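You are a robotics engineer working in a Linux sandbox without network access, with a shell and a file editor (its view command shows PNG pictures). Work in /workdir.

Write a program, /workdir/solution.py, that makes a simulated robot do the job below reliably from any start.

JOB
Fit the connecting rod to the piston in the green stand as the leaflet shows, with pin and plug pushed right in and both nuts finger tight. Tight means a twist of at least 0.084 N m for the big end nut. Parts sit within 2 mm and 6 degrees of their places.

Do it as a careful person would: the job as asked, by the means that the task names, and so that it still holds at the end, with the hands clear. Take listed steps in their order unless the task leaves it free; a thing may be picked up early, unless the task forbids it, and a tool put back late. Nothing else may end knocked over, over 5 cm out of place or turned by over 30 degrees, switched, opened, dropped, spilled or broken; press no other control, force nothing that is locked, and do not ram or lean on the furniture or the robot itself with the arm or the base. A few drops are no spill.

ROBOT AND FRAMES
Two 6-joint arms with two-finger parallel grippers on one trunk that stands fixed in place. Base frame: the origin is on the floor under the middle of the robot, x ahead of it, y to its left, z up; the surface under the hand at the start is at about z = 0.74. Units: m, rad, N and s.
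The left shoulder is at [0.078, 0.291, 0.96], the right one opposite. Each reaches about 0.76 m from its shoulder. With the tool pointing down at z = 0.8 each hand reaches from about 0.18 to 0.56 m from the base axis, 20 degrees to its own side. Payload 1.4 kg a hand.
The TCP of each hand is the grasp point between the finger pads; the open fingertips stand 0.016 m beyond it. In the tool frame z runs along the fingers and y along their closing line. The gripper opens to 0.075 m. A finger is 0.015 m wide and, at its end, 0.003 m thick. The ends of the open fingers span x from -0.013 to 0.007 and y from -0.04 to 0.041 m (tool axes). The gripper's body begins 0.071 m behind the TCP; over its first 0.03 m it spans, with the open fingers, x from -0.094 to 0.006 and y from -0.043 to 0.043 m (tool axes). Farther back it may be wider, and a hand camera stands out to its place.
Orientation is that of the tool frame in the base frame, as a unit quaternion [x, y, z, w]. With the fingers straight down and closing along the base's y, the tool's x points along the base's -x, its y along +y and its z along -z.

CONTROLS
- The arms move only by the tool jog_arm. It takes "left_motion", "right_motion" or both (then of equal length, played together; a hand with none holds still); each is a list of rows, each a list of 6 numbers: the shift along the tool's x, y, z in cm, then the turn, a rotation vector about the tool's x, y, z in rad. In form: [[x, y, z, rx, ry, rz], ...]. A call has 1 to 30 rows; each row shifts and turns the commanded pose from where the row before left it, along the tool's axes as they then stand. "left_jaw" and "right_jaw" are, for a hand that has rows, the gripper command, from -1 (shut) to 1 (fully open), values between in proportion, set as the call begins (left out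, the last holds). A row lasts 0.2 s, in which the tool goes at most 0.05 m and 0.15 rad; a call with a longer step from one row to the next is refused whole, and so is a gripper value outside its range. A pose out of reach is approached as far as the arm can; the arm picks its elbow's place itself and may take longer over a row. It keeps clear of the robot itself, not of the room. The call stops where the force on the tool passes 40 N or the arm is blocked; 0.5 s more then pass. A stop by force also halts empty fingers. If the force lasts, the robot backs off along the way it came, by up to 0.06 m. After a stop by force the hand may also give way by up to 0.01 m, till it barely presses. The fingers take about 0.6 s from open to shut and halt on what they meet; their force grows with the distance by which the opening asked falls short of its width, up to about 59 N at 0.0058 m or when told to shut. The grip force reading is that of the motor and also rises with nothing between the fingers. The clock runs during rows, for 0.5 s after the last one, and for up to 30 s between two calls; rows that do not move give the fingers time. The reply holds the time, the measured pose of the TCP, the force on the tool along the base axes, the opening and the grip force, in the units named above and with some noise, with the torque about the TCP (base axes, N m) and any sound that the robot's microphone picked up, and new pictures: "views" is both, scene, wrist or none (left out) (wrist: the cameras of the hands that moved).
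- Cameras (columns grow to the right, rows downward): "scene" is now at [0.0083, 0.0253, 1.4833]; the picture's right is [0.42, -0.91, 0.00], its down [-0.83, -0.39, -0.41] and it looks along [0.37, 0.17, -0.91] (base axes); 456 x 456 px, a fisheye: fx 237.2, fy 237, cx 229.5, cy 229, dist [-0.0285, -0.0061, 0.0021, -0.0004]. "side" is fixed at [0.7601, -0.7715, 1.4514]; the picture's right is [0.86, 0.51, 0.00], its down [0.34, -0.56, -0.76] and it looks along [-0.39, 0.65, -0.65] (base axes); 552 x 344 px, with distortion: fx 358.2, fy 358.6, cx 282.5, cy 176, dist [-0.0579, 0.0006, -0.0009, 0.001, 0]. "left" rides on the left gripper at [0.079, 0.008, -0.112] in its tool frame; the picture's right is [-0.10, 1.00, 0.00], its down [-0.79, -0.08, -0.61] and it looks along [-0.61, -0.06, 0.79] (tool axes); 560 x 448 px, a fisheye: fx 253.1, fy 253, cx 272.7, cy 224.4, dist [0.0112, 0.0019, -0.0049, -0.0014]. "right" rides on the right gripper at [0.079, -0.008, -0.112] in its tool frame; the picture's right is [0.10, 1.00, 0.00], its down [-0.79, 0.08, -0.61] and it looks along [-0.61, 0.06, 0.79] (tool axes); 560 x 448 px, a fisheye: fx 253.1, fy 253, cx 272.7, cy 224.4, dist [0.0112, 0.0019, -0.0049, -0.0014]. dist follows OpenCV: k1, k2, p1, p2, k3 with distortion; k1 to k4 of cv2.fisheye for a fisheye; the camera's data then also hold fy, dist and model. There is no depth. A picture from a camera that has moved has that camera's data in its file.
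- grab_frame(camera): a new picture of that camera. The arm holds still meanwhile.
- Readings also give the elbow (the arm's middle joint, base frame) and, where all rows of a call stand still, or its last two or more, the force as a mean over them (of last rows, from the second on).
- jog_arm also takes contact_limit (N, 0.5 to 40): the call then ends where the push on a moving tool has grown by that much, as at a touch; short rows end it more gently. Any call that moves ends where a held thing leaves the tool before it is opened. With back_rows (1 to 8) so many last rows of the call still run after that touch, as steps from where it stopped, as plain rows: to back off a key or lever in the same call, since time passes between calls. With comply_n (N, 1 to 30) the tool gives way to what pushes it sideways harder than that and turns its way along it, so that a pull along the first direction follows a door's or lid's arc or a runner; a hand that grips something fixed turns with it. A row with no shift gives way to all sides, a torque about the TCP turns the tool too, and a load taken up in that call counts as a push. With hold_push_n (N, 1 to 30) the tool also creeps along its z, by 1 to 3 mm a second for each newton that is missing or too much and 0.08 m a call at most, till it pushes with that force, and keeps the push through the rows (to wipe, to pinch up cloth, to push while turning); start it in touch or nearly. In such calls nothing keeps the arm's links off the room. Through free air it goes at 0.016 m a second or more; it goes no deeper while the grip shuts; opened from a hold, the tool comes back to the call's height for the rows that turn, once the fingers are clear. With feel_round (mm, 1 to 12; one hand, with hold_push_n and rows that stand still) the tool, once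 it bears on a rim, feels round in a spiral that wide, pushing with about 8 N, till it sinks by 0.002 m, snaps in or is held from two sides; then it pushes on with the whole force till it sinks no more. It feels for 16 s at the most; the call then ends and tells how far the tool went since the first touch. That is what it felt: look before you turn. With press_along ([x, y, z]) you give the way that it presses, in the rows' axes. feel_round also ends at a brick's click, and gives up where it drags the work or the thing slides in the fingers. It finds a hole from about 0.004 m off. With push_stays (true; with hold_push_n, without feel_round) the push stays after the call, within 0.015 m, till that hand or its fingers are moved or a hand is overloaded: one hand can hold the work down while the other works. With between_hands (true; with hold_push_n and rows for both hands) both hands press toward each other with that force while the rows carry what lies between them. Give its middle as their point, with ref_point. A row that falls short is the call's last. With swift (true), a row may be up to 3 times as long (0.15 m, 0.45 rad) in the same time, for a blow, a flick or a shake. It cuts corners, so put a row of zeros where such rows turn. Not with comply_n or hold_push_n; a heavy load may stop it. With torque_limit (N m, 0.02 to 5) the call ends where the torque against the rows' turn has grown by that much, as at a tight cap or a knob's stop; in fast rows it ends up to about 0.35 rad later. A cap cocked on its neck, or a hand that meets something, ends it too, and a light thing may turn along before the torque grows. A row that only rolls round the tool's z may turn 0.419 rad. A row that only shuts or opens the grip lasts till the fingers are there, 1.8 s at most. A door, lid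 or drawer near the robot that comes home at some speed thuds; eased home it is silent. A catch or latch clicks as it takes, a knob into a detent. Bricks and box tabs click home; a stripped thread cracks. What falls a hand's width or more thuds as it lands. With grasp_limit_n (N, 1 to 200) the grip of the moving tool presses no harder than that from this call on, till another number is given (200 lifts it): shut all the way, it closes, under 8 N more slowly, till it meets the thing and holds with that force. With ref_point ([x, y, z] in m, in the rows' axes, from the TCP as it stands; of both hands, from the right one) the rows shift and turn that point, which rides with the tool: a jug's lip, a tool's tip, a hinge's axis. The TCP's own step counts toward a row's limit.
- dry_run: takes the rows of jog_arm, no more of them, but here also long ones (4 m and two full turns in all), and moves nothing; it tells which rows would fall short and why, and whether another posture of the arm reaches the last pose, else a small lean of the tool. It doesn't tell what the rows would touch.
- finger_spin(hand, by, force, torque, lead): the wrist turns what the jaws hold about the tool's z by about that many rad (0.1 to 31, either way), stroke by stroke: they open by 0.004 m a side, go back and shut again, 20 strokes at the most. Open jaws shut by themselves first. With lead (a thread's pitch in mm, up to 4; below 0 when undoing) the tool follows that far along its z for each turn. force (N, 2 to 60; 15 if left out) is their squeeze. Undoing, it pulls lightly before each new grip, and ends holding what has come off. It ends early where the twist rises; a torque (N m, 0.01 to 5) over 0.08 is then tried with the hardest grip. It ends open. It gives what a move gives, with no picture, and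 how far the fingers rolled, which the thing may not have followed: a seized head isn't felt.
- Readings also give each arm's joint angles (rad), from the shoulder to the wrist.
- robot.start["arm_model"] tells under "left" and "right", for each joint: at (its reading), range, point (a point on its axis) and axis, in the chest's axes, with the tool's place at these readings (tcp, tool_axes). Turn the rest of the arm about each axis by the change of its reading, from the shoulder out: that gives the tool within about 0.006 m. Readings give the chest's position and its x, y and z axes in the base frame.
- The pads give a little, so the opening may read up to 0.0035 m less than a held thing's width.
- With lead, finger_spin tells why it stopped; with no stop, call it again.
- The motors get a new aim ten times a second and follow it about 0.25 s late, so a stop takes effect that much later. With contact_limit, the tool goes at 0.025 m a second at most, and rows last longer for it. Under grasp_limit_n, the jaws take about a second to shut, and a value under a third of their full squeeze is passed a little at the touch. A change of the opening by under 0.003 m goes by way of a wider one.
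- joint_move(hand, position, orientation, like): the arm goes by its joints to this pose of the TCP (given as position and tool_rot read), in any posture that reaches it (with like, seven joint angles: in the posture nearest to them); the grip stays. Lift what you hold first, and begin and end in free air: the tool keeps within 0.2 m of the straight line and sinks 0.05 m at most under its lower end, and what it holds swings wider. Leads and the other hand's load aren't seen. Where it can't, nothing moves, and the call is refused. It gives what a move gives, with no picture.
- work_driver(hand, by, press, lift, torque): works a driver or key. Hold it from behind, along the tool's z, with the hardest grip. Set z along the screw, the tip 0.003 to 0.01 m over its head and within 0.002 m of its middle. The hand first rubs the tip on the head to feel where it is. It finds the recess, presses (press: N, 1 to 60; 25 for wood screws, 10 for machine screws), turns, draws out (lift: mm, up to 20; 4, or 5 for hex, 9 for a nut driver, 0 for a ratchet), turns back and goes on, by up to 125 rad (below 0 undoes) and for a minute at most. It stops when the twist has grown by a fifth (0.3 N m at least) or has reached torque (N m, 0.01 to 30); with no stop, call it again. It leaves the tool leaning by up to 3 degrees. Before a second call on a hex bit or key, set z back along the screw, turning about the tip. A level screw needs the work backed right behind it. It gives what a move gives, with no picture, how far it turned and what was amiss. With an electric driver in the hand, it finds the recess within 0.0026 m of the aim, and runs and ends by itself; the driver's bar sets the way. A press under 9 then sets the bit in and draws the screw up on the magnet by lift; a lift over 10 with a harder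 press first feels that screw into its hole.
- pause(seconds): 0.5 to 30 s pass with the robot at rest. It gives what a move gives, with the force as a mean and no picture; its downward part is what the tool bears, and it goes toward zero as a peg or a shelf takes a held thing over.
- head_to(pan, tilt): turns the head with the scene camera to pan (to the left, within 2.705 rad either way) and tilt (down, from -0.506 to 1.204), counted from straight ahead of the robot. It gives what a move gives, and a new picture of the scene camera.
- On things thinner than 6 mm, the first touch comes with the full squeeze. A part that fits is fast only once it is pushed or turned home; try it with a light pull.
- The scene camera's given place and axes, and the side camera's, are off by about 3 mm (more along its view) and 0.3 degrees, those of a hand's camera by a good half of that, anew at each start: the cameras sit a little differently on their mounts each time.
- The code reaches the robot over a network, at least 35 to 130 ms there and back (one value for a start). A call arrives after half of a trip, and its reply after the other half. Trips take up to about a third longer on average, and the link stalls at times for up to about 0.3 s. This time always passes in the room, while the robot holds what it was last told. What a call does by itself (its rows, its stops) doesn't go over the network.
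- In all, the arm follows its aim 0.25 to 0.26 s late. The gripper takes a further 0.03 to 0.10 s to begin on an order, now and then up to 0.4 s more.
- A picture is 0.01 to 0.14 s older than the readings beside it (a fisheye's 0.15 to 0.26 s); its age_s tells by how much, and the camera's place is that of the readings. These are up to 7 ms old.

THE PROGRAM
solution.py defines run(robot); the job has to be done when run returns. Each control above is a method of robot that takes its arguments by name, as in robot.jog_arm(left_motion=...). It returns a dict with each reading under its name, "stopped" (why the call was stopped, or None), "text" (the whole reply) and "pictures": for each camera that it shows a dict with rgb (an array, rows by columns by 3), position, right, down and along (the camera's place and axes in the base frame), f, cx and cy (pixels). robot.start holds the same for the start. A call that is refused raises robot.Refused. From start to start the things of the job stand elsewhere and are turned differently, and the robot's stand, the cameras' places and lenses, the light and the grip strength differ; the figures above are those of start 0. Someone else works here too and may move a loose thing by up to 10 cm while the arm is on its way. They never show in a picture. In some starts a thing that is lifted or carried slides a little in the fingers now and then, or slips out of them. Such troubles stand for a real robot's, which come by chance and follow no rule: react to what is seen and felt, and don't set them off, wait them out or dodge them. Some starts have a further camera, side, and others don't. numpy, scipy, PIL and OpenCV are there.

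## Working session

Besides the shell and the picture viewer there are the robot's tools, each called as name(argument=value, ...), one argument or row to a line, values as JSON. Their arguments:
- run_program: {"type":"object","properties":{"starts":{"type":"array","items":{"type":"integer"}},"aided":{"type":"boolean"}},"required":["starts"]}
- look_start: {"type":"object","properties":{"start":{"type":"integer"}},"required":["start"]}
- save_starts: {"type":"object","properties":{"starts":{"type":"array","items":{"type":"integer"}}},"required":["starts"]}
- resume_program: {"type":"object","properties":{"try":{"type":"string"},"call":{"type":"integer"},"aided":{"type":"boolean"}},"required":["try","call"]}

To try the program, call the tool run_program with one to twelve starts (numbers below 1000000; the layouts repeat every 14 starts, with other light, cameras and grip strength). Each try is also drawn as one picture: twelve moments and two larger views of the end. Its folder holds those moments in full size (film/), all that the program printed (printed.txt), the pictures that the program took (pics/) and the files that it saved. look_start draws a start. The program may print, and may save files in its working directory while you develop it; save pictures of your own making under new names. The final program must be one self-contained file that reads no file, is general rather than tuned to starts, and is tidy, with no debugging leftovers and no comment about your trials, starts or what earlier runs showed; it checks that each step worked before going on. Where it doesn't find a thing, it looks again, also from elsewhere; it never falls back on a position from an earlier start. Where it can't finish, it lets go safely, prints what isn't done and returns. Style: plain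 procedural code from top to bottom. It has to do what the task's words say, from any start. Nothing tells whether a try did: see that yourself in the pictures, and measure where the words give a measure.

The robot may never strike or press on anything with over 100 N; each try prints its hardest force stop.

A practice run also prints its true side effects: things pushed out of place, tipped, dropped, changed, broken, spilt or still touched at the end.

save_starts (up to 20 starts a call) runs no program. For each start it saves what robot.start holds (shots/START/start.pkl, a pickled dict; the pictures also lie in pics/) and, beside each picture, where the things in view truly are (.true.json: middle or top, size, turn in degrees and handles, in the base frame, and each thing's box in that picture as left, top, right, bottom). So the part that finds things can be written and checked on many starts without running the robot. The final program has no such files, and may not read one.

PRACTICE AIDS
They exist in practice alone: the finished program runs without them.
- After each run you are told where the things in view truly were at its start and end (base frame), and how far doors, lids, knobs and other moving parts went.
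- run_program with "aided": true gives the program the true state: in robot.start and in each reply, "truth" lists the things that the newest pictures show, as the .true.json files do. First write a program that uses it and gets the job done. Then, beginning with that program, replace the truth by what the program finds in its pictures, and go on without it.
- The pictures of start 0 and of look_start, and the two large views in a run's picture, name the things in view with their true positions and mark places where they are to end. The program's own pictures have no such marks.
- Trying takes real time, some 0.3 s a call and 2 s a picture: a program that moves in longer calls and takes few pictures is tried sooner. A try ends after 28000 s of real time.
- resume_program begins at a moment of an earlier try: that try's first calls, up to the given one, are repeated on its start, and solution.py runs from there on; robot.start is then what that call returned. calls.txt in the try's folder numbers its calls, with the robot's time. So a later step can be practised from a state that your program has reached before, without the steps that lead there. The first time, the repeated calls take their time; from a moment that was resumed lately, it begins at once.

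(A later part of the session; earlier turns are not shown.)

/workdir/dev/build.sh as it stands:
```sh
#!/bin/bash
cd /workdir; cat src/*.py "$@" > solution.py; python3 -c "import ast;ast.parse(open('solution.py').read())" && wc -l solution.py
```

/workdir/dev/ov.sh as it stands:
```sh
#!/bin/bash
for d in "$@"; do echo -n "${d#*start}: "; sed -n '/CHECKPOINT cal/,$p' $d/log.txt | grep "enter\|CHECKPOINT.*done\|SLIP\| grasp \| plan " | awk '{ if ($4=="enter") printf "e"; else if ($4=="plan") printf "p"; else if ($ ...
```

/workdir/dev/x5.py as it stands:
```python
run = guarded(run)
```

```bash
cd /workdir && cat src/50_arm.py src/60_motion.py; cat dev/practice.py
```

```text
# ---------------------------------------------------------------- the arms' geometry

# What an arm's joint angles may be off by, as usual value and spread: per joint a part that wanders as it turns,
# an offset, a scale and an offset that shows only in its play; then a nudge of the hand and one of the whole arm.
ERROR_MEAN = np.r_[np.zeros(13), 2, 2.5, np.zeros(21)] * 1e-3
ERROR_SPREAD = np.r_[0.5, 0.4, 0.6, 1, 1, 1, 20, 20, 20, 35, 35, 45, [2] * 6, [0.7] * 6,
                     [1.5] * 3, [4] * 3, [7] * 3, [20] * 3] * 1e-3

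# Per joint: N m for each rad that the motor trails its command, rad of flex for each N m, rad of play, rad by which
# it comes to rest to either side of its aim, and rad by which it sinks during a long move.
STIFFNESS = np.array([80, 80, 80, 10, 10, 10])
FLEX = np.array([1.3, 0.9, 0.5, 4, 3, 2]) * 1e-3
PLAY = np.array([2.4, 2.4, 2.4, 3, 2.8, 1.6]) * 1e-3
JITTER = np.array([4, 3, 5, 4, 3, 4]) * 1e-3
SAG = np.array([0, 3, 3, 0, 0, 0]) * 1e-3
MOTORS = [0, 1, 3, 4, 5, 6]
WEIGHT = dict(rod=3.0, cap=1.4)


def make_arm(start, hand):
    """Link lengths and joint limits, with the joints counted alike on both arms."""
    model = start["arm_model"][hand]
    point = np.array(model["point"])[MOTORS] + start["chest position"]
    axis = np.array(model["axis"])[MOTORS]
    tool = pose(square(np.array(model["tool_axes"]).T), np.add(model["tcp"], start["chest position"]))
    wrist = point[4] + axis[4] * ((point[5] - point[4]) @ axis[4])
    arm = dict(hand=hand, base=np.r_[point[0, :2], point[1, 2]], wrist=apply(inv(tool), wrist),
               links=[norm((point[1] - point[0])[:2]), norm(point[2] - point[1]), norm(point[3] - point[2]),
                      norm(wrist - point[3])], limits=np.zeros((6, 2)))
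    q = ideal_joints(arm, tool)[0]
    sense = np.sign((skeleton(arm, q)[2] * axis).sum(1))
    room = np.array(model["range"])[MOTORS] - np.array(model["at"])[MOTORS, None]
    arm["limits"] = np.sort(q[:, None] + sense[:, None] * room, axis=1)
    arm["limits"][2, 0] = 0.2
    arm.update(q=q, sense=sense, zeros=[], error=ERROR_MEAN.copy(), friction=np.zeros((2, 6)), holds=None,
               command=read_pose(start, hand))
    return arm


def skeleton(arm, q):
    """Tool poses as read, joint places and joint axes, for joint angles of any leading shape."""
    q = np.asarray(q)[..., None]
    out = np.cos(q[..., 0, :]) * EX + np.sin(q[..., 0, :]) * EY
    side = np.cross(EZ, out)
    places = [arm["base"] + 0 * out, arm["base"] + arm["links"][0] * out]
    for i in (1, 2, 3):
        pitch = q[..., 1:i + 1, :].sum(-2)
        link = np.sin(pitch) * out + np.cos(pitch) * EZ
        places.append(places[-1] + arm["links"][i] * link)
    under = np.cross(side, link)
    z = np.cos(q[..., 4, :]) * link - np.sin(q[..., 4, :]) * side
    x = np.cos(q[..., 5, :]) * under + np.sin(q[..., 5, :]) * np.cross(z, under)
    R = np.stack([x, np.cross(z, x), z], -1)
    return (pose(R, places[-1] - R @ arm["wrist"]), np.stack(places + places[-1:], -2),
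            np.stack([EZ + 0 * out, side, side, side, under, z], -2))


def ideal_joints(arm, T):
    """Joint angles for tool poses as read, and the angle to spare at the nearest limit (below 0: out of reach)."""
    inset, upper, fore, last = arm["links"]
    wrist = T[..., :3, 3] + T[..., :3, :3] @ arm["wrist"] - arm["base"]
    out = unit(wrist * [1, 1, 0])
    side = np.cross(EZ, out)
    x, z = T[..., :3, 0], T[..., :3, 2]
    swing = np.arcsin(np.clip(-(z * side).sum(-1), -1, 1))
    pitch = np.pi - np.arctan2((z * out).sum(-1), -z[..., 2])
    under = np.cos(pitch)[..., None] * out - np.sin(pitch)[..., None] * EZ
    roll = np.arctan2((x * np.cross(z, under)).sum(-1), (x * under).sum(-1))
    r = norm(wrist[..., :2]) - inset - last * np.sin(pitch)
    h = wrist[..., 2] - last * np.cos(pitch)
    stretch = (r * r + h * h - upper ** 2 - fore ** 2) / (2 * upper * fore)
    elbow = np.arccos(np.clip(stretch, -1, 1))
    lift = np.arctan2(r, h) - np.arctan2(fore * np.sin(elbow), upper + fore * np.cos(elbow))
    q = np.stack([np.arctan2(out[..., 1], out[..., 0]), lift, elbow, pitch - lift - elbow, swing, roll], -1)
    return q, np.minimum(q - arm["limits"][:, 0], arm["limits"][:, 1] - q).min(-1)


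def statics(arm, q):
    """The tool's pose as read, how each joint nudges it, and the torque of the arm's weight on each joint."""
    T, places, axes = skeleton(arm, q)
    rates = np.concatenate([np.cross(axes, T[..., None, :3, 3] - places), axes], -1).swapaxes(-1, -2)
    grip = T[..., None, :3, :] @ [-0.04, 0, -0.08, 1]
    centres = np.concatenate([(places[..., :5, :] + places[..., 1:, :]) / 2, grip], -2)
    borne = np.triu(np.ones((6, 6))) * [0, 14.7, 9.8, 4.4, 3.4, 5.9]
    moment = borne @ centres - borne.sum(1)[:, None] * places
    return T, rates, (np.cross(moment, -EZ) * axes).sum(-1)


def error_rates(arm, q):
    """The ideal tool pose, and how each of the arm's errors nudges the true one away from it."""
    T, rates, _ = statics(arm, q)
    factors = [np.ones(6), np.ones(6), q - [0, 0.8, 1.2, 0.5, 0, 0], arm["slack"]]
    return T, np.concatenate([*(rates * f[..., None, :] for f in factors), both(T[..., :3, :3]),
                              carried(T[..., :3, 3] - arm["base"])], -1)


def tool_at(arm, q=None):
    """The true pose of the tool, now or at other joint angles."""
    T, rates = error_rates(arm, arm["q"] if q is None else q)
    return nudge(T, rates @ arm["error"])


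def joints_for(arm, T):
    """The joint angles at which the tool truly has these poses, and the angle to spare."""
    q, spare = ideal_joints(arm, T)
    for _ in range(3):
        q, spare = ideal_joints(arm, nudge(T, -error_rates(arm, q)[1] @ arm["error"]))
    return q, spare


def windup(arm, q, lag):
    """How far motors that trail their commands by a lag run ahead of their joints, and how slack their gears are."""
    torque = STIFFNESS * lag - 1.3 * statics(arm, q)[2]
    taken = np.tanh(torque / 0.2)
    return FLEX * torque + PLAY * taken, 1 - taken ** 2


def command_for(arm, q, way, torque=0.0):
    """The tool pose to command for joint angles, allowing for the friction of each joint's way, load and torque."""
    _, rates, weight = statics(arm, q)
    band = np.array([5, 6, 10, 10, 9.5, 10.5]) + np.array([0, 1.8, 0.9, 6.4, 10, 0]) * np.abs(weight)
    band = band + np.where(way > 0, *arm["friction"])
    torque = torque + WEIGHT.get(arm["holds"], 0) * rates[..., 2, :]
    lag = (band * way + [0, -1.5, -2.5, 0, 0, 0]) * 1e-3 + (torque + 0.12 * np.abs(torque) * way) / STIFFNESS
    return skeleton(arm, np.clip(q + lag + windup(arm, q, lag)[0], *(arm["limits"] + [0.01, -0.01]).T))[0]


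# ---------------------------------------------------------------- keeping clear

# Balls (x, y, z, radius) that fill a hand's camera, its bracket, the motor and the fingers' rail, in the tool's frame.
BODY_BALLS = np.array([(84, 0, -119, 21)] + [(x, 0, -116, 8) for x in (0, 20, 40, 60)]
                      + [(-44, 0, z, 34) for z in (-100, -130, -160)]
                      + [(x, y, -78, 16) for x in (-82, -57, -32, -6) for y in (-32, 0, 32)]) * MM


def finger_balls(gap):
    rows = ((12, 1.8, -7), (4, 2, -13), (-5, 2.5, -20), (-15, 3, -27), (-29, 6, -36), (-44, 9, -46), (-60, 11, -76))
    return np.array([(x, side * (gap / 2 + r), z, r) for z, r, back in rows for side in (1, -1)
                     for x in np.linspace(back + r, 7 - r, 2 + -back // 18)]) * MM


def box_balls(name):
    """Balls that fill a thing's boxes, in its own frame."""
    balls = []
    for low, high in np.array(BOXES[kind(name)], float):
        r = (high - low).min() / 2
        rows = [np.linspace(a + r, b - r, int(np.ceil((b - a) / r / 1.2 - 0.7))) for a, b in zip(low, high)]
        balls += [(*centre, r) for centre in itertools.product(*rows)]
    return np.array(balls) * MM


def load_balls(arm, gap):
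    """The balls of a hand together with what it holds."""
    balls = np.vstack([BODY_BALLS, finger_balls(gap)])
    if not arm["holds"]:
        return balls
    held = box_balls(arm["holds"])
    return np.vstack([balls, np.c_[apply(arm["grip"], held[:, :3]), held[:, 3]]])


def arm_balls(arm, q, balls):
    """Centres and radii of the hand's balls, of balls along the links, and of the motor that juts from the wrist."""
    T, (_, places, axes) = tool_at(arm, q), skeleton(arm, q)
    hand = np.einsum("...ij,nj->...ni", T[..., :3, :3], balls[:, :3]) + T[..., None, :3, 3]
    share = np.linspace(0.2, 1, 5)[:, None]
    links = [places[..., [i], :] * (1 - share) + places[..., [i + 1], :] * share for i in (1, 2)]
    motor = places[..., [4], :] - axes[..., [4], :] * np.array([[0], [0.04], [0.075]])
    return np.concatenate([hand, *links, motor], -2), np.r_[balls[:, 3], [0.05] * 10, [0.04] * 3]


def box_room(job, centres, radii, ignore):
    """How far balls keep from the furniture and the things that no hand holds."""
    boxes = job["furniture"] + [(T, box) for name, T in job["at"].items() for box in BOXES[kind(name)]
                                if name not in ignore and not holder(job, name)]
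    room = np.ones(centres.shape[:-2])
    for T, (low, high) in boxes:
        outside = np.abs(apply(inv(T), centres) - np.add(low, high) / 2 * MM) - np.subtract(high, low) / 2 * MM
        room = np.minimum(room, (norm(np.maximum(outside, 0)) + np.minimum(outside.max(-1), 0) - radii).min(-1))
    return room


def clearance(job, arm, q, balls, ignore=(), other=None):
    """How far the arm keeps from the bench, the things on it and perhaps the other arm, at joint readings."""
    centres, radii = arm_balls(arm, q, balls)
    room = np.minimum((centres[..., 2] - BENCH - radii).min(-1) + ("bench" in ignore),
                      box_room(job, centres, radii, ignore))
    for centre, radius in zip(*arm_balls(other, other["q"], BODY_BALLS)) if other else ():
        room = np.minimum(room, (norm(centres - centre) - radii - radius - 0.03).min(-1))
    return room


def other_arm(job, arm):
    return job[HANDS[1 - HANDS.index(arm["hand"])]]


def joint_line(a, b, step):
    return np.linspace(a, b, int(np.abs((b - a) * [1.4, 1.4, 1, 1, 1, 0.8]).max() / step) + 2)[1:]


def free_path(job, arm, goal, balls, first):
    """Joint rows to the goal that keep a margin, or as much of it as the two ends allow.

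    The first attempt is straight; later ones rise and stray more and more."""
    start, random, other = arm["q"], job["random"], other_arm(job, arm)
    ends = clearance(job, arm, np.array([start, goal]), balls, (), other)
    for margin, attempt in itertools.product((0.025, 0.008), range(first, 150)):
        rise, stray = min(0.015 * attempt, 0.2) * random.uniform(0.3, 1, 2), min(0.006 * attempt, 0.35)
        bases = [[(start + goal) / 2], [start, goal], [start], [goal]][attempt % 4] if attempt else []
        vias = [np.clip(q + up * np.array([0, -3.2, 1.6, 1, 0, 0]) + random.normal(0, stray, 6),
                        *(arm["limits"] + [0.1, -0.1]).T) for q, up in zip(bases, rise)]
        legs = list(itertools.pairwise([start, *vias, goal]))
        fine = np.vstack([joint_line(a, b, 0.04) for a, b in legs])
        tips = skeleton(arm, np.vstack([start, fine]))[0][:, :3, 3]
        gone = np.cumsum(norm(np.diff(tips, axis=0)))
        need = np.minimum(ends[0] + 10 * margin * gone, ends[1] + 10 * margin * (gone[-1] - gone)) - 0.004
        near_trunk = norm(tips[:, :2]).min() < 0.24
        if not near_trunk and (clearance(job, arm, fine, balls, (), other) >= np.minimum(need, margin)).all():
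            return np.vstack([joint_line(a, b, 0.11) for a, b in legs])
    raise Unfinished("no free way for the %s arm" % arm["hand"])


# ---------------------------------------------------------------- moving

def anchor(job, arm, T):
    """Command a pose outright; rows only add to the commanded pose, which so drifts from what it is thought to be."""
    arm["command"] = T
    take_readings(job, job["robot"].joint_move(hand=arm["hand"], position=T[:3, 3].tolist(),
                                               orientation=Rotation.from_matrix(T[:3, :3]).as_quat().tolist()))


def send(job, arm, commands, gap=None, wait=0, rest=0, **options):
    """Play commanded tool poses, with still rows before and after them. False if the arm was stopped."""
    hand, rows = arm["hand"], [[0.0] * 6] * wait
    for goal in commands:
        step = between(arm["command"], goal)
        n = int(max(norm(step[:3]) / 0.048, norm(step[3:]) / 0.145)) + 1
        for i in range(n):
            R = nudge(arm["command"], step * i / n)[:3, :3]
            rows.append(np.r_[100 * step[:3] @ R / n, step[3:] @ R / n].tolist())
        arm["command"] = goal
    rows += [[0.0] * 6] * rest
    if gap is not None:
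        options[hand + "_jaw"] = float(np.clip(gap / 37.5 - 1, -1, 1))
    for first in range(0, len(rows), 30):
        reply = job["robot"].jog_arm(**{hand + "_motion": rows[first:first + 30]}, **options)
        take_readings(job, reply)
        slipped = arm["holds"] and (arm["gap"] < 6 or "left the tool" in str(reply["stopped"]))
        if slipped or reply["stopped"] or "out of reach" in reply["text"]:
            anchor(job, arm, arm["read"])
            if slipped:
                raise Slipped("the %s slipped out of the fingers" % arm["holds"])
            return False
    return True


def ways_along(arm, rows):
    """For each row of joint angles, the way in which each joint has last turned."""
    ways, way, last = [], np.zeros(6), arm["q"]
    for q in rows:
        way, last = np.clip(way + (q - last) / 0.002, -1, 1), q
        ways.append(way)
    return np.array(ways)


def run_joints(job, arm, rows, force=np.zeros(3), **options):
    """Take the joints through these angles, with the tool bearing with a force, and bring them to rest."""
    ways = ways_along(arm, rows)
    rows, ways = np.vstack([rows, [rows[-1]] * 3]) - SAG, np.vstack([ways, [ways[-1]] * 2, np.zeros(6)])
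    return send(job, arm, command_for(arm, rows, ways, force @ statics(arm, rows)[1][:, :3]), **options)


def follow(job, arm, poses, **options):
    """Take the tool through these true poses."""
    rows, spare = joints_for(arm, np.array(poses))
    if spare.min() < -0.12:
        raise Unfinished("the %s arm does not reach" % arm["hand"])
    return run_joints(job, arm, rows, **options)


def line(A, B, mm):
    """Poses from A to B, about so many mm apart."""
    step = between(A, B)
    n = int(max(norm(step[:3]), 0.1 * norm(step[3:])) / (mm * MM)) + 1
    return [nudge(A, step * (i + 1) / n) for i in range(n)]


def travel(job, arm, T, gap=None, exact=False):
    """Go to a true pose by a free way; exact if fine work is to follow."""
    goal, spare = joints_for(arm, T)
    if spare < -0.05:
        raise Unfinished("the %s arm does not reach" % arm["hand"])
    for first in (0, 5, 13):
        rows = np.vstack([arm["q"], free_path(job, arm, goal, load_balls(arm, gap or arm["gap"]), first)])
        eased = goal + np.outer([0.45, 0.15, 0.04, 0], rows[-2] - goal)
        wait = 3 if gap and gap < arm["gap"] - 3 and len(rows) < 8 else 0
        if run_joints(job, arm, np.vstack([rows[1:-1], eased]), gap=gap, wait=wait):
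            return anchor(job, arm, arm["command"]) if exact else None
    raise Unfinished("the %s arm was stopped on its way" % arm["hand"])


def step_joints(job, arm, steps, more=0.0, rest=1, **options):
    """Turn some joints by small angles; the others are left to their friction, which holds them still."""
    way = np.sign(steps)
    return send(job, arm, command_for(arm, arm["q"] + steps + more * way, way), rest=rest, **options)


def relax(job, arm, **options):
    """Let the arm stay where it is without pushing."""
    step_joints(job, arm, np.zeros((1, 6)), **options)


def point_rates(arm, point):
    """How each joint nudges the tool, told about a point of the tool's frame."""
    return carried(tool_at(arm)[:3, :3] @ point) @ statics(arm, arm["q"])[1]


def best_step(rates, error):
    """The turn of the few joints that best takes away a weighted error; each joint that turns adds its jitter."""
    def cost(step):
        return norm(error - rates @ step) ** 2 + ((rates * JITTER * (step != 0)) ** 2).sum() / 4 + 400 * step @ step

    steps, damped = [], rates.T @ rates + 400 * np.eye(6)
    for joints in (list(c) for n in (1, 2, 3) for c in itertools.combinations(range(5), n)):
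        steps.append(np.zeros(6))
        steps[-1][joints] = np.linalg.solve(damped[joints][:, joints], (error @ rates)[joints])
    return min(steps, key=cost)


def trim(job, arm, point, target, way=-EZ, along=1.2, across=1.0):
    """Bring a point of the tool to a target, to within so many mm along and across a way.

    On the way it learns the joints' friction, unless it fails, since then it may have been in touch."""
    weights = (np.eye(3) / across + np.outer(way, way) * (1 / along - 1 / across)) / MM
    friction = arm["friction"]
    for _ in range(9):
        error = weights @ (target - apply(tool_at(arm), point))
        if norm(error) < 1:
            return True
        step, q = np.clip(best_step(weights @ point_rates(arm, point)[:3], error), -0.05, 0.05), arm["q"]
        if not step_joints(job, arm, step[None]):
            break
        lacking = (step - (arm["q"] - q)) * np.sign(step)
        more = np.clip(600 * lacking, np.where(lacking > 0.6 * np.abs(step), 2.5, -4), 4)
        arm["friction"] = np.clip(arm["friction"] + more * np.array([step > 0, step < 0]), -10, 16)
    arm["friction"] = friction
    return False


def creep(job, arm, point, target, way, stages):
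    """Trim a point of the tool through stages (mm past a target, mm allowed to the side) till it meets something."""
    for mm, across in stages:
        if not trim(job, arm, point, target + mm * MM * way, way, 1.5, across):
            break


def lower(job, arm, point, mm):
    """Lower a point of the tool by the shoulder alone, which adds no sideways jitter."""
    step = np.eye(6)[1] * -mm * MM / point_rates(arm, point)[2, 1]
    step_joints(job, arm, np.linspace(0, 1, int(abs(mm) / 2.5) + 2)[1:, None] * step)


def bear(job, arm, poses, point, loads, **options):
    """Go through true poses while bearing with a load (force and torque, base axes) at a point of the tool."""
    torque = np.array(loads) @ point_rates(arm, point)
    q = joints_for(arm, np.array(poses))[0]
    return send(job, arm, command_for(arm, q, np.tanh((q - arm["q"] + torque / STIFFNESS) / 0.01), torque), **options)


def set_gap(job, arm, gap, **options):
    """Open or shut the fingers with the arm at rest."""
    relax(job, arm, gap=gap, rest=5, **options)


def rest_pose(arm):
    side = 1 if arm["hand"] == "left" else -1
    return tool_at(arm, np.array([0.95 * side, 0.05, 1.5, 1.35, 0, 0]))


def park(job, arm):
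    if norm(between(tool_at(arm), rest_pose(arm))[:3]) > 0.03:
        travel(job, arm, rest_pose(arm))


import pickle, time, os, copy
np.set_printoptions(precision=1, suppress=True, linewidth=200)
DEV = dict(n=0, t0=time.time(), truth={}, clock=0)
def log(*a):
    with open('log.txt', 'a') as f: print('[%d %.0fs %.0fs]' % (DEV['n'], DEV['clock'], time.time() - DEV['t0']), *a, file=f)
def state(job): return copy.deepcopy({k: v for k, v in job.items() if k != 'robot'})
class Spy:
    def __init__(s, robot): s.r = robot; s.start = robot.start; s.Refused = robot.Refused
    def __getattr__(s, name):
        def call(**kw):
            if time.time() - DEV['t0'] > DEV.get('limit', 4800): raise RuntimeError('dev time limit')
            r = getattr(s.r, name)(**kw); DEV['n'] += 1
            if 'clock' in r: DEV['clock'] = r['clock']; DEV['last'] = r
            if 'clock' in r and 'job' in DEV: trace(DEV['job'], name, kw, r)
            if r.get('truth'): DEV['truth'] = r['truth']
            if r.get('pictures') and 'job' in DEV:
                pickle.dump(dict(pictures=r['pictures'], truth=r.get('truth'), job=state(DEV['job'])), open('p%04d.pkl' % DEV['n'], 'wb'))
            extra = [l for l in r['text'].split('\n') if not l.startswith(('left_', 'right_', 'clock', 'chest', 'head pan', 'left joints allow', 'right joints allow', 'stops so far')) and l] if name != 'grab_frame' and name != 'head_to' else []
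            if r['stopped'] or extra: log('NOTE', name, r['stopped'], ' | '.join(extra)[:300])
            return r
        return call
_make_job = make_job
def make_job(robot):
    DEV['job'] = _make_job(Spy(robot)); return DEV['job']
def checkpoint(job, name):
    pickle.dump(dict(state(job), n=DEV['n']), open('ck_%d.pkl' % DEV['n'], 'wb')); log('CHECKPOINT', name)
_search = search
def search(view, solid, guess, cov, masks):
    r = _search(view, solid, guess, cov, masks)
    log('  fit', [k for k in MESH if MESH[k] is solid], '%.2f' % r[2], between(guess, r[0]) * 1e3)
    return r
_trim = trim
def trim(job, arm, point, target, *a, **k):
    n = DEV['n']; r = _trim(job, arm, point, target, *a, **k); log('  trim', r, DEV['n'] - n, (apply(tool_at(arm), point) - target) * 1e3); return r
def restore(robot, path):
    job = make_job(robot) if 'arm_model' in robot.start and len(robot.start.get('pictures', ())) > 2 else dict(robot=Spy(robot))
    job.update(pickle.load(open('/workdir/runs/' + path, 'rb'))); DEV['job'] = job; DEV['n'] = job.pop('n', 0)
    for h in HANDS: job[h].setdefault('friction', np.zeros((2, 6)))
    job.setdefault('fallen', [])
    if 'tried' not in job: job.update(tried=[], bringer={}); job['furniture'].append((shift(z=960), ((-200, -450, -185), (178, 450, -95))))
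    for h, s in (('left', [-1, 1, 1, 1, -1, -1]), ('right', [1] * 6)):
        if 'sense' not in job[h]: job[h].update(sense=np.array(s), zeros=[np.array([0, 0, -.24, .24, -s[4] * np.pi / 2, 0])] * 5)
    return job
def lag(arm): return 'lag %s' % (arm['lag'] * 1e3)


def truth(job, word):
    word = dict(rod='conn', pin='gud').get(word, word.split()[0])
    return [(t['centre'], t['yaw'], t['tilt']) for t in DEV['truth'] if word in t['name']]
def force(arm):
    r = DEV['last']; return np.array(r.get(arm['hand'] + '_mean force', r[arm['hand'] + '_ft_force']))
import traceback
def guarded(f):
    def run(robot):
        try: f(robot)
        except Exception: log(traceback.format_exc())
    return run
def trace(job, name, kw, r):
    h = DEV['hand'] = next((k.split('_')[0] for k in kw if k.endswith('_motion')), DEV.get('hand', 'left'))
    if 'stand' not in job.get('at', ()): return
    arm = job[h]; m = motor_angles(dict(arm, zeros=list(arm['zeros'])), r); e = ideal_joints(arm, arm['command'])[0] - m; q = m - windup(arm, m, e)[0]; T = inv(job['at']['stand']) @ tool_at(arm, q)
    f = lambda v, p='%.0f': ' '.join(p % x for x in v)
    with open('trace.txt', 'a') as o:
        print(DEV['n'], name[0] + str(len(kw.get(h + '_motion', ''))), h[0], 'tip', f(apply(T, TIP) * 1e3, '%.1f'), '| dq', f((q - arm['q']) * 1e3), '| e', f(e * 1e3),
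              '| g %.1f %.0f' % (r[h + '_finger_gap'] * 1e3, r[h + '_finger_force']), '| F', f(r.get(h + '_mean force', r[h + '_ft_force'])), file=o)
```

```bash
cd /workdir && dev/build.sh dev/practice.py dev/x5.py
```

```text
2135 solution.py
```

run_program(
  starts=[153,154,155,156,157,158,159,160,161,162,163,164],
  aided=true,
)

```text
start 153: the program ran to its end; ended at 1421 s after 625 calls; force stops 0; side effects: none; picture: runs/045_start153/film.png
truly, at the start (base frame, m): connecting rod middle [0.623, 0.21, 0.749], turned -65.0 degrees; gudgeon pin middle [0.445, -0.099, 0.758], turned -122.0 degrees; pin plug middle [0.422, -0.138, 0.758], turned -122.0 degrees; bearing shell middle [0.625, -0.162, 0.75], turned -13.0 degrees; rod cap middle [0.4, 0.241, 0.752], turned 17.0 degrees; big end nut middle [0.516, -0.149, 0.746], turned -162.0 degrees; big end nut middle [0.523, -0.211, 0.746], turned -138.0 degrees; engine piston middle [0.57, 0.0, 0.781], turned -90.0 degrees; pin block middle [0.418, -0.141, 0.747], turned -122.0 degrees
truly, at the end (base frame, m): connecting rod middle [0.57, 0.0, 0.852], turned 90.0 degrees; gudgeon pin middle [0.571, 0.0, 0.786], turned -90.0 degrees; pin plug middle [0.551, 0.0, 0.786], turned -89.0 degrees; bearing shell middle [0.57, 0.0, 0.881], turned -90.0 degrees; rod cap middle [0.57, 0.0, 0.903], turned 91.0 degrees; big end nut middle [0.57, -0.026, 0.921], turned 151.0 degrees; big end nut middle [0.57, 0.026, 0.921], turned -141.0 degrees
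All parts are fitted.

start 154: the program ran to its end; ended at 1932 s after 869 calls; force stops 0; side effects: none; picture: runs/045_start154/film.png
truly, at the start (base frame, m): connecting rod middle [0.432, 0.104, 0.749], turned -76.0 degrees; gudgeon pin middle [0.45, -0.119, 0.758], turned -76.0 degrees; pin plug middle [0.462, -0.163, 0.758], turned -76.0 degrees; bearing shell middle [0.437, -0.025, 0.75], turned 27.0 degrees; rod cap middle [0.402, 0.307, 0.752], turned -13.0 degrees; big end nut middle [0.645, -0.196, 0.746], turned 20.0 degrees; big end nut middle [0.617, -0.313, 0.746], turned 2.0 degrees; engine piston middle [0.57, 0.0, 0.781], turned -90.0 degrees; pin block middle [0.462, -0.167, 0.747], turned -76.0 degrees
truly, at the end (base frame, m): connecting rod middle [0.57, 0.0, 0.852], turned 90.0 degrees; gudgeon pin middle [0.571, 0.0, 0.786], turned -90.0 degrees; pin plug middle [0.552, 0.0, 0.786], turned -90.0 degrees; bearing shell middle [0.57, 0.0, 0.881], turned 90.0 degrees; rod cap middle [0.57, 0.0, 0.903], turned -90.0 degrees; big end nut middle [0.57, 0.026, 0.921], turned -20.0 degrees; big end nut middle [0.57, -0.026, 0.921], turned -88.0 degrees
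Trying again: the nut 2 slipped out of the fingers.
All parts are fitted.

start 155: the program ran to its end; ended at 1539 s after 711 calls; force stops 0; side effects: none; picture: runs/045_start155/film.png
truly, at the start (base frame, m): connecting rod middle [0.581, 0.2, 0.749], turned -121.0 degrees; gudgeon pin middle [0.436, -0.129, 0.758], turned -91.0 degrees; pin plug middle [0.437, -0.174, 0.758], turned -91.0 degrees; bearing shell middle [0.626, 0.074, 0.75], turned 19.0 degrees; rod cap middle [0.429, -0.03, 0.752], turned 163.0 degrees; big end nut middle [0.684, -0.016, 0.746], turned 102.0 degrees; big end nut middle [0.504, -0.106, 0.746], turned -47.0 degrees; engine piston middle [0.57, 0.0, 0.781], turned -90.0 degrees; pin block middle [0.435, -0.179, 0.747], turned -91.0 degrees
truly, at the end (base frame, m): connecting rod middle [0.57, 0.0, 0.852], turned 90.0 degrees; gudgeon pin middle [0.571, 0.0, 0.786], turned -90.0 degrees; pin plug middle [0.551, 0.0, 0.786], turned -90.0 degrees; bearing shell middle [0.57, 0.0, 0.881], turned 90.0 degrees; rod cap middle [0.571, 0.0, 0.903], turned 91.0 degrees; big end nut middle [0.57, -0.026, 0.921], turned 31.0 degrees; big end nut middle [0.571, 0.026, 0.921], turned -84.0 degrees
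All parts are fitted.

start 156: the program ran to its end; ended at 1433 s after 615 calls; force stops 0; side effects: none; picture: runs/045_start156/film.png
truly, at the start (base frame, m): connecting rod middle [0.411, 0.254, 0.749], turned -76.0 degrees; gudgeon pin middle [0.365, -0.002, 0.758], turned -65.0 degrees; pin plug middle [0.385, -0.043, 0.758], turned -65.0 degrees; bearing shell middle [0.309, 0.02, 0.75], turned -62.0 degrees; rod cap middle [0.493, 0.14, 0.752], turned 133.0 degrees; big end nut middle [0.551, -0.01, 0.746], turned -55.0 degrees; big end nut middle [0.621, -0.073, 0.746], turned 149.0 degrees; engine piston middle [0.57, 0.1, 0.781], turned -90.0 degrees; pin block middle [0.386, -0.047, 0.747], turned -65.0 degrees
truly, at the end (base frame, m): connecting rod middle [0.571, 0.1, 0.852], turned 90.0 degrees; gudgeon pin middle [0.571, 0.1, 0.786], turned -90.0 degrees; pin plug middle [0.551, 0.1, 0.786], turned -90.0 degrees; bearing shell middle [0.57, 0.1, 0.881], turned -90.0 degrees; rod cap middle [0.571, 0.1, 0.903], turned 91.0 degrees; big end nut middle [0.57, 0.126, 0.921], turned -76.0 degrees; big end nut middle [0.57, 0.074, 0.921], turned 161.0 degrees
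All parts are fitted.

start 157: the program ran to its end; ended at 1401 s after 606 calls; force stops 0; side effects: none; picture: runs/045_start157/film.png
truly, at the start (base frame, m): connecting rod middle [0.7, -0.204, 0.749], turned -167.0 degrees; gudgeon pin middle [0.424, -0.385, 0.758], turned -151.0 degrees; pin plug middle [0.385, -0.408, 0.758], turned -151.0 degrees; bearing shell middle [0.489, -0.236, 0.75], turned 116.0 degrees; rod cap middle [0.523, -0.075, 0.752], turned -8.0 degrees; big end nut middle [0.576, -0.457, 0.746], turned -133.0 degrees; big end nut middle [0.506, -0.475, 0.746], turned 134.0 degrees; pin block middle [0.381, -0.409, 0.747], turned -151.0 degrees; engine piston middle [0.545, -0.332, 0.781], turned -135.0 degrees; leaflet middle [0.482, -0.719, 0.873], turned -131.0 degrees
truly, at the end (base frame, m): connecting rod middle [0.545, -0.333, 0.852], turned 45.0 degrees; gudgeon pin middle [0.545, -0.333, 0.786], turned -135.0 degrees; pin plug middle [0.531, -0.319, 0.786], turned -136.0 degrees; bearing shell middle [0.545, -0.333, 0.881], turned 45.0 degrees; rod cap middle [0.545, -0.333, 0.903], turned -135.0 degrees; big end nut middle [0.563, -0.314, 0.921], turned -178.0 degrees; big end nut middle [0.526, -0.351, 0.921], turned 55.0 degrees; pin block middle [0.381, -0.409, 0.747], turned -151.0 degrees; leaflet middle [0.482, -0.719, 0.873], turned -131.0 degrees; engine piston middle [0.545, -0.333, 0.781], turned -135.0 degrees
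All parts are fitted.

start 158: the program ran to its end; ended at 1490 s after 695 calls; force stops 0; side effects: none; picture: runs/045_start158/film.png
truly, at the start (base frame, m): connecting rod middle [0.368, 0.232, 0.749], turned -36.0 degrees; gudgeon pin middle [0.422, 0.086, 0.758], turned -33.0 degrees; pin plug middle [0.461, 0.062, 0.758], turned -33.0 degrees; bearing shell middle [0.482, 0.218, 0.75], turned 19.0 degrees; rod cap middle [0.573, 0.408, 0.752], turned -13.0 degrees; big end nut middle [0.719, 0.219, 0.746], turned 84.0 degrees; big end nut middle [0.683, 0.078, 0.746], turned -76.0 degrees; engine piston middle [0.545, 0.262, 0.781], turned -45.0 degrees; pin block middle [0.464, 0.059, 0.747], turned -33.0 degrees
truly, at the end (base frame, m): connecting rod middle [0.545, 0.262, 0.852], turned 135.0 degrees; gudgeon pin middle [0.545, 0.262, 0.786], turned -45.0 degrees; pin plug middle [0.532, 0.248, 0.786], turned -45.0 degrees; bearing shell middle [0.545, 0.262, 0.881], turned 135.0 degrees; rod cap middle [0.545, 0.262, 0.903], turned -45.0 degrees; big end nut middle [0.563, 0.244, 0.921], turned -3.0 degrees; big end nut middle [0.526, 0.28, 0.921], turned -57.0 degrees
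Trying again: the rod slipped out of the fingers.
All parts are fitted.

start 159: the program ran to its end; ended at 1818 s after 792 calls; force stops 0; side effects: none; picture: runs/045_start159/film.png
truly, at the start (base frame, m): connecting rod middle [0.53, 0.142, 0.749], turned -72.0 degrees; gudgeon pin middle [0.436, -0.085, 0.758], turned -87.0 degrees; pin plug middle [0.44, -0.13, 0.758], turned -87.0 degrees; bearing shell middle [0.423, -0.322, 0.75], turned -19.0 degrees; rod cap middle [0.59, 0.316, 0.752], turned -42.0 degrees; big end nut middle [0.493, -0.285, 0.746], turned -155.0 degrees; pin block middle [0.439, -0.134, 0.747], turned -87.0 degrees
truly, at the end (base frame, m): connecting rod middle [0.57, 0.0, 0.852], turned 90.0 degrees; gudgeon pin middle [0.571, 0.0, 0.786], turned -90.0 degrees; pin plug middle [0.551, 0.0, 0.786], turned -91.0 degrees; bearing shell middle [0.57, 0.0, 0.881], turned -90.0 degrees; rod cap middle [0.571, 0.0, 0.903], turned -90.0 degrees
Trying again: the nut 2 was not found.
All parts are fitted.

start 160: the program ran to its end; ended at 2680 s after 1085 calls; force stops 0; side effects: none; picture: runs/045_start160/film.png
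truly, at the start (base frame, m): connecting rod middle [0.565, 0.215, 0.749], turned -83.0 degrees; gudgeon pin middle [0.475, -0.112, 0.758], turned -64.0 degrees; pin plug middle [0.496, -0.152, 0.758], turned -64.0 degrees; bearing shell middle [0.515, -0.25, 0.75], turned 51.0 degrees; rod cap middle [0.469, 0.036, 0.752], turned 44.0 degrees; big end nut middle [0.58, -0.169, 0.746], turned -106.0 degrees; big end nut middle [0.629, -0.317, 0.746], turned 149.0 degrees; engine piston middle [0.57, 0.0, 0.781], turned -90.0 degrees; pin block middle [0.497, -0.156, 0.747], turned -64.0 degrees
truly, at the end (base frame, m): connecting rod middle [0.57, 0.0, 0.852], turned 90.0 degrees; gudgeon pin middle [0.571, 0.0, 0.786], turned -90.0 degrees; pin plug middle [0.551, 0.0, 0.786], turned -91.0 degrees; bearing shell middle [0.57, 0.0, 0.881], turned 90.0 degrees; rod cap middle [0.571, 0.0, 0.903], turned 91.0 degrees; big end nut middle [0.652, -0.457, 0.746], turned 128.0 degrees; big end nut middle [0.57, 0.026, 0.921], turned 100.0 degrees
Trying again: the rod slipped out of the fingers.
Trying again: the nut 1 slipped out of the fingers.
Trying again: the nut 1 was not found.
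Trying again: the nut 1 was not found.
Trying again: the nut 2 was not found.
Trying again: the nut 2 was not found.
Trying again: the nut 2 was not found.
Trying again: the nut 2 was not found.
Trying again: the nut 2 was not found.
Trying again: the nut 2 was not found.
Trying again: the nut 2 was not found.
Stopped: the nut 2 would not go home. Not fitted: nut 2.

start 161: the program ran to its end; ended at 1586 s after 710 calls; force stops 0; side effects: none; picture: runs/045_start161/film.png
truly, at the start (base frame, m): connecting rod middle [0.487, 0.26, 0.749], turned -97.0 degrees; gudgeon pin middle [0.457, -0.018, 0.758], turned -60.0 degrees; pin plug middle [0.481, -0.056, 0.758], turned -60.0 degrees; bearing shell middle [0.523, 0.087, 0.75], turned 61.0 degrees; rod cap middle [0.437, 0.156, 0.752], turned -84.0 degrees; big end nut middle [0.608, 0.025, 0.746], turned 167.0 degrees; big end nut middle [0.669, -0.094, 0.746], turned 72.0 degrees; pin block middle [0.482, -0.061, 0.747], turned -60.0 degrees; engine piston middle [0.62, 0.15, 0.781], turned -90.0 degrees
truly, at the end (base frame, m): connecting rod middle [0.62, 0.15, 0.852], turned 90.0 degrees; gudgeon pin middle [0.621, 0.15, 0.786], turned -90.0 degrees; pin plug middle [0.601, 0.15, 0.786], turned -89.0 degrees; bearing shell middle [0.621, 0.15, 0.881], turned 90.0 degrees; rod cap middle [0.62, 0.15, 0.903], turned -90.0 degrees; big end nut middle [0.62, 0.176, 0.921], turned 172.0 degrees; big end nut middle [0.62, 0.124, 0.921], turned 50.0 degrees
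All parts are fitted.

start 162: the program ran to its end; ended at 1533 s after 696 calls; force stops 0; side effects: none; picture: runs/045_start162/film.png
truly, at the start (base frame, m): connecting rod middle [0.507, 0.19, 0.749], turned -105.0 degrees; gudgeon pin middle [0.447, -0.136, 0.758], turned -128.0 degrees; pin plug middle [0.42, -0.173, 0.758], turned -128.0 degrees; bearing shell middle [0.503, -0.012, 0.75], turned -164.0 degrees; rod cap middle [0.404, -0.006, 0.752], turned -28.0 degrees; big end nut middle [0.568, -0.135, 0.746], turned 93.0 degrees; big end nut middle [0.546, -0.205, 0.746], turned -139.0 degrees; pin block middle [0.417, -0.175, 0.747], turned -128.0 degrees; engine piston middle [0.57, 0.0, 0.781], turned -90.0 degrees
truly, at the end (base frame, m): connecting rod middle [0.571, 0.0, 0.852], turned 90.0 degrees; gudgeon pin middle [0.571, 0.0, 0.786], turned -90.0 degrees; pin plug middle [0.551, 0.0, 0.786], turned -90.0 degrees; bearing shell middle [0.57, 0.0, 0.881], turned -90.0 degrees; rod cap middle [0.57, 0.0, 0.903], turned -89.0 degrees; big end nut middle [0.57, 0.026, 0.921], turned 36.0 degrees; big end nut middle [0.57, -0.026, 0.921], turned -150.0 degrees
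All parts are fitted.

start 163: the program ran to its end; ended at 1457 s after 618 calls; force stops 0; side effects: none; picture: runs/045_start163/film.png
truly, at the start (base frame, m): connecting rod middle [0.668, 0.229, 0.749], turned -100.0 degrees; gudgeon pin middle [0.347, -0.01, 0.758], turned -74.0 degrees; pin plug middle [0.361, -0.053, 0.758], turned -74.0 degrees; bearing shell middle [0.484, -0.006, 0.75], turned -88.0 degrees; rod cap middle [0.454, 0.188, 0.752], turned -21.0 degrees; big end nut middle [0.523, -0.089, 0.746], turned -86.0 degrees; big end nut middle [0.521, -0.161, 0.746], turned -56.0 degrees; engine piston middle [0.57, 0.1, 0.781], turned -90.0 degrees; pin block middle [0.361, -0.058, 0.747], turned -74.0 degrees
truly, at the end (base frame, m): connecting rod middle [0.57, 0.1, 0.852], turned 90.0 degrees; gudgeon pin middle [0.571, 0.1, 0.786], turned -90.0 degrees; pin plug middle [0.551, 0.1, 0.786], turned -90.0 degrees; bearing shell middle [0.57, 0.1, 0.881], turned -90.0 degrees; rod cap middle [0.571, 0.1, 0.903], turned -89.0 degrees; big end nut middle [0.571, 0.126, 0.921], turned -74.0 degrees; big end nut middle [0.571, 0.074, 0.921], turned -78.0 degrees
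All parts are fitted.

start 164: the program ran to its end; ended at 1604 s after 754 calls; force stops 0; side effects: none; picture: runs/045_start164/film.png
truly, at the start (base frame, m): connecting rod middle [0.459, 0.091, 0.749], turned -107.0 degrees; gudgeon pin middle [0.407, -0.115, 0.758], turned -79.0 degrees; pin plug middle [0.418, -0.159, 0.758], turned -79.0 degrees; bearing shell middle [0.539, -0.11, 0.75], turned -47.0 degrees; rod cap middle [0.54, 0.319, 0.752], turned -155.0 degrees; big end nut middle [0.62, -0.187, 0.746], turned 132.0 degrees; big end nut middle [0.556, -0.237, 0.746], turned -108.0 degrees; pin block middle [0.417, -0.163, 0.747], turned -79.0 degrees; engine piston middle [0.62, -0.05, 0.781], turned -90.0 degrees
truly, at the end (base frame, m): connecting rod middle [0.62, -0.05, 0.852], turned 90.0 degrees; gudgeon pin middle [0.621, -0.05, 0.786], turned -90.0 degrees; pin plug middle [0.601, -0.05, 0.786], turned -91.0 degrees; bearing shell middle [0.621, -0.05, 0.881], turned -90.0 degrees; rod cap middle [0.621, -0.05, 0.903], turned 90.0 degrees; big end nut middle [0.62, -0.076, 0.921], turned 87.0 degrees; big end nut middle [0.62, -0.024, 0.921], turned -150.0 degrees
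All parts are fitted.
```

```bash
cd /workdir; cp -r src old/src_045; dev/ov.sh runs/045_start160 runs/045_start159 runs/045_start154; grep -n "SLIPPED\|survey\|recognise nut\|CHECKPOINT\|plan nut\|grasp nut\|NOTE" runs/045_start160/log.txt | cut -c1-200 | head -150
```

```text
160: p!GGee rod(120) Ge pin(180) Gee plug(241) Ge shell(268) Ge cap(305) G!Geeeeee nut1(679)  plug(704) 
159: GGee rod(102) Ge pin(142) Gee plug(206) Ge shell(235) Ge cap(273) Ge nut1(488)  plug(506) Ge nut2(773)  plug(791) 
154: GGee rod(113) pGe pin(180) Gee plug(238) Ge shell(269) Ge cap(326) Gee nut1(495)  plug(519) G!GpGGe nut2(850)  plug(868) 
1:[10 18s 24s] survey block 2 0 [ 494.7 -153.1  740. ]
2:[10 18s 25s] survey rod 1 0 [627.4 232.3 749.3]
3:[10 18s 25s] survey shell 1 0 [ 510.8 -245.7  760. ]
4:[10 18s 25s] survey cap 2 0 [463.5  36.4 740. ]
5:[10 18s 25s] survey nut 1 2 0 [ 575.7 -162.8  740. ]
6:[10 18s 25s] survey nut 2 1 0 [ 626.5 -309.2  740. ]
27:[51 119s 170s] CHECKPOINT cal
35:[63 159s 214s] NOTE jog_arm stopped in row 11 (left hand): the held thing left the tool; the commanded pose is now the measured one stopped in row 11 (left hand): the held thing left the tool; the 
36:[64 160s 216s] SLIPPED rod
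74:[100 266s 373s] CHECKPOINT rod
91:[120 300s 430s] CHECKPOINT rodin
92:[120 300s 430s] CHECKPOINT roddone
110:[150 349s 495s] CHECKPOINT pin
133:[180 392s 553s] CHECKPOINT pindone
145:[195 423s 591s] CHECKPOINT plug
175:[241 486s 680s] CHECKPOINT plugin
176:[241 486s 680s] CHECKPOINT plugdone
187:[256 516s 721s] CHECKPOINT shell
201:[268 536s 758s] CHECKPOINT shellin
202:[268 536s 758s] CHECKPOINT shelldone
212:[284 573s 804s] CHECKPOINT cap
231:[305 605s 878s] CHECKPOINT capin
232:[305 605s 878s] CHECKPOINT capdone
233:[309 619s 896s] recognise nut 1 1 0.87639236
235:[309 619s 896s] plan nut 1 right 0.6 None 0.6113439330636068
241:[324 643s 924s] grasp nut 1 right 12.200000000000001 [ 2.6  0.  -0.4  0.   0.   0. ]
243:[325 643s 926s] CHECKPOINT nut 1
244:[326 646s 930s] NOTE jog_arm stopped in row 13 (right hand): the held thing left the tool; the commanded pose is now the measured one heard: thud | stopped in row 13 (right hand): the held thing l
245:[327 647s 931s] SLIPPED nut 1
246:[332 657s 943s] survey block 2 2 [ 495.8 -152.   740.1]
247:[332 657s 944s] survey nut 1 1 0 [ 623.7 -302.3  746.5]
248:[332 657s 944s] survey nut 2 0 0 [ 626.5 -309.2  740. ]
256:[335 666s 956s] recognise nut 1 2 0.53406334
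264:[337 672s 967s] recognise nut 1 1 0.37536845
265:[341 684s 982s] survey block 2 2 [ 495.5 -152.3  739.8]
266:[341 684s 982s] survey nut 1 1 1 [ 627.4 -315.2  740.2]
267:[341 684s 982s] survey nut 2 0 0 [ 626.5 -309.2  740. ]
270:[343 689s 989s] recognise nut 1 2 0
271:[346 696s 1000s] survey block 2 2 [ 495.5 -152.3  739.8]
272:[346 696s 1000s] survey nut 1 1 1 [ 627.4 -315.2  740.2]
273:[346 696s 1000s] survey nut 2 0 0 [ 626.5 -309.2  740. ]
274:[348 701s 1007s] recognise nut 1 1 0
276:[351 709s 1017s] recognise nut 1 2 0
279:[353 715s 1027s] recognise nut 1 2 0
281:[355 722s 1035s] recognise nut 1 2 0
282:[357 727s 1042s] recognise nut 1 1 0
284:[359 731s 1048s] recognise nut 1 2 0
286:[361 734s 1055s] recognise nut 1 2 0
287:[364 747s 1068s] recognise nut 1 1 0
288:[367 755s 1077s] recognise nut 1 1 0
289:[369 759s 1082s] recognise nut 1 1 0
290:[371 765s 1089s] recognise nut 1 1 0
291:[373 770s 1095s] recognise nut 1 1 0
292:[375 774s 1103s] recognise nut 1 1 0
293:[377 778s 1109s] recognise nut 1 1 0
294:[379 782s 1114s] recognise nut 1 1 0
295:[381 787s 1120s] recognise nut 1 1 0
338:[398 827s 1175s] recognise nut 1 2 0
339:[401 836s 1186s] survey block 2 2 [ 495.6 -152.7  740. ]
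340:[401 836s 1186s] survey nut 1 1 0 [ 626.  -305.   746.5]
341:[401 836s 1186s] survey nut 2 0 0 [ 626.5 -309.2  740. ]
344:[403 843s 1194s] recognise nut 1 2 0
345:[406 851s 1204s] survey block 2 2 [ 495.6 -152.7  740. ]
346:[406 851s 1204s] survey nut 1 1 1 [ 626.  -305.   746.5]
347:[406 851s 1204s] survey nut 2 0 0 [ 626.5 -309.2  740. ]
349:[408 856s 1210s] recognise nut 1 2 0
350:[411 862s 1219s] survey block 2 2 [ 495.8 -152.7  740.1]
351:[411 862s 1219s] survey nut 1 1 1 [ 626.  -305.   746.5]
352:[411 862s 1219s] survey nut 2 0 0 [ 626.5 -309.2  740. ]
354:[413 869s 1227s] recognise nut 1 2 0
355:[415 872s 1232s] recognise nut 1 1 0
358:[417 878s 1239s] recognise nut 1 2 0
360:[420 886s 1248s] recognise nut 1 2 0
362:[422 893s 1256s] recognise nut 1 2 0
363:[424 898s 1263s] recognise nut 1 1 0
365:[426 904s 1270s] recognise nut 1 2 0
366:[429 917s 1283s] recognise nut 1 1 0
367:[432 927s 1293s] recognise nut 1 1 0
368:[434 931s 1299s] recognise nut 1 1 0
369:[436 935s 1304s] recognise nut 1 1 0
370:[438 942s 1311s] recognise nut 1 1 0
371:[440 946s 1317s] recognise nut 1 1 0
372:[442 950s 1322s] recognise nut 1 1 0
373:[444 954s 1328s] recognise nut 1 1 0
374:[446 960s 1337s] recognise nut 1 1 0
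417:[463 1000s 1396s] recognise nut 1 2 0
418:[466 1008s 1407s] survey block 2 2 [ 495.8 -152.7  740.2]
419:[466 1008s 1408s] survey nut 1 1 0 [ 626.4 -307.8  746.5]
420:[466 1008s 1408s] survey nut 2 0 0 [ 626.5 -309.2  740. ]
428:[469 1016s 1420s] recognise nut 1 2 0.5574259
434:[471 1023s 1431s] recognise nut 1 1 0.7491493
436:[471 1023s 1431s] plan nut 1 right 1.2 None 1.203248818177807
444:[498 1063s 1470s] grasp nut 1 right 12.200000000000001 [0.7 0.  1.1 0.  0.  0. ]
446:[499 1063s 1474s] CHECKPOINT nut 1
595:[679 1499s 2281s] CHECKPOINT nut 1done
611:[704 1544s 2330s] CHECKPOINT plugin
612:[704 1544s 2330s] CHECKPOINT plugdone
613:[706 1551s 2337s] recognise nut 2 1 0
614:[710 1561s 2346s] survey block 2 2 [ 495.6 -152.6  740. ]
615:[710 1561s 2346s] survey nut 2 0 0 [ 626.5 -309.2  740. ]
616:[713 1570s 2354s] recognise nut 2 1 0
617:[717 1579s 2363s] survey block 2 2 [ 495.6 -152.6  740. ]
618:[717 1579s 2363s] survey nut 2 0 0 [ 626.5 -309.2  740. ]
619:[719 1585s 2369s] recognise nut 2 1 0
620:[722 1591s 2376s] survey block 2 2 [ 495.6 -152.6  740. ]
621:[722 1591s 2376s] survey nut 2 0 0 [ 626.5 -309.2  740. ]
623:[724 1597s 2383s] recognise nut 2 2 0
624:[726 1602s 2388s] recognise nut 2 1 0
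627:[728 1607s 2393s] recognise nut 2 2 0
629:[731 1616s 2402s] recognise nut 2 2 0
631:[733 1621s 2407s] recognise nut 2 2 0
632:[735 1625s 2411s] recognise nut 2 1 0
635:[737 1629s 2416s] recognise nut 2 2 0
636:[740 1642s 2427s] recognise nut 2 1 0
637:[743 1652s 2435s] recognise nut 2 1 0
638:[746 1662s 2444s] recognise nut 2 1 0
639:[748 1667s 2449s] recognise nut 2 1 0
640:[750 1671s 2454s] recognise nut 2 1 0
641:[752 1675s 2458s] recognise nut 2 1 0
642:[754 1679s 2463s] recognise nut 2 1 0
643:[756 1683s 2467s] recognise nut 2 1 0
644:[758 1687s 2471s] recognise nut 2 1 0
656:[761 1692s 2477s] survey block 2 2 [ 495.7 -152.6  740.1]
657:[761 1692s 2477s] survey nut 2 0 0 None
658:[763 1694s 2480s] survey block 2 2 [ 495.7 -152.6  740.1]
659:[763 1694s 2480s] survey nut 2 0 0 None
660:[765 1695s 2483s] survey block 2 2 [ 495.7 -152.6  740.1]
661:[765 1695s 2483s] survey nut 2 0 0 None
662:[768 1706s 2492s] recognise nut 2 1 0
664:[772 1724s 2506s] recognise nut 2 2 0
665:[776 1738s 2516s] recognise nut 2 1 0
668:[779 1750s 2526s] recognise nut 2 2 0
669:[782 1762s 2536s] recognise nut 2 1 0
670:[784 1767s 2541s] recognise nut 2 1 0
672:[787 1778s 2552s] recognise nut 2 2 0
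674:[789 1783s 2558s] recognise nut 2 2 0
675:[792 1795s 2569s] recognise nut 2 1 0
676:[794 1799s 2574s] recognise nut 2 1 0
678:[797 1809s 2583s] recognise nut 2 2 0
679:[800 1819s 2592s] recognise nut 2 1 0
680:[803 1828s 2601s] recognise nut 2 1 0
681:[806 1838s 2609s] recognise nut 2 1 0
682:[808 1842s 2614s] recognise nut 2 1 0
683:[811 1850s 2621s] recognise nut 2 1 0
695:[814 1855s 2628s] survey block 2 2 [ 495.6 -152.6  740.1]
696:[814 1855s 2628s] survey nut 2 0 0 None
697:[816 1856s 2632s] survey block 2 2 [ 495.6 -152.6  740.1]
698:[816 1856s 2632s] survey nut 2 0 0 None
699:[818 1858s 2635s] survey block 2 2 [ 495.6 -152.6  740.1]
700:[818 1858s 2635s] survey nut 2 0 0 None
```

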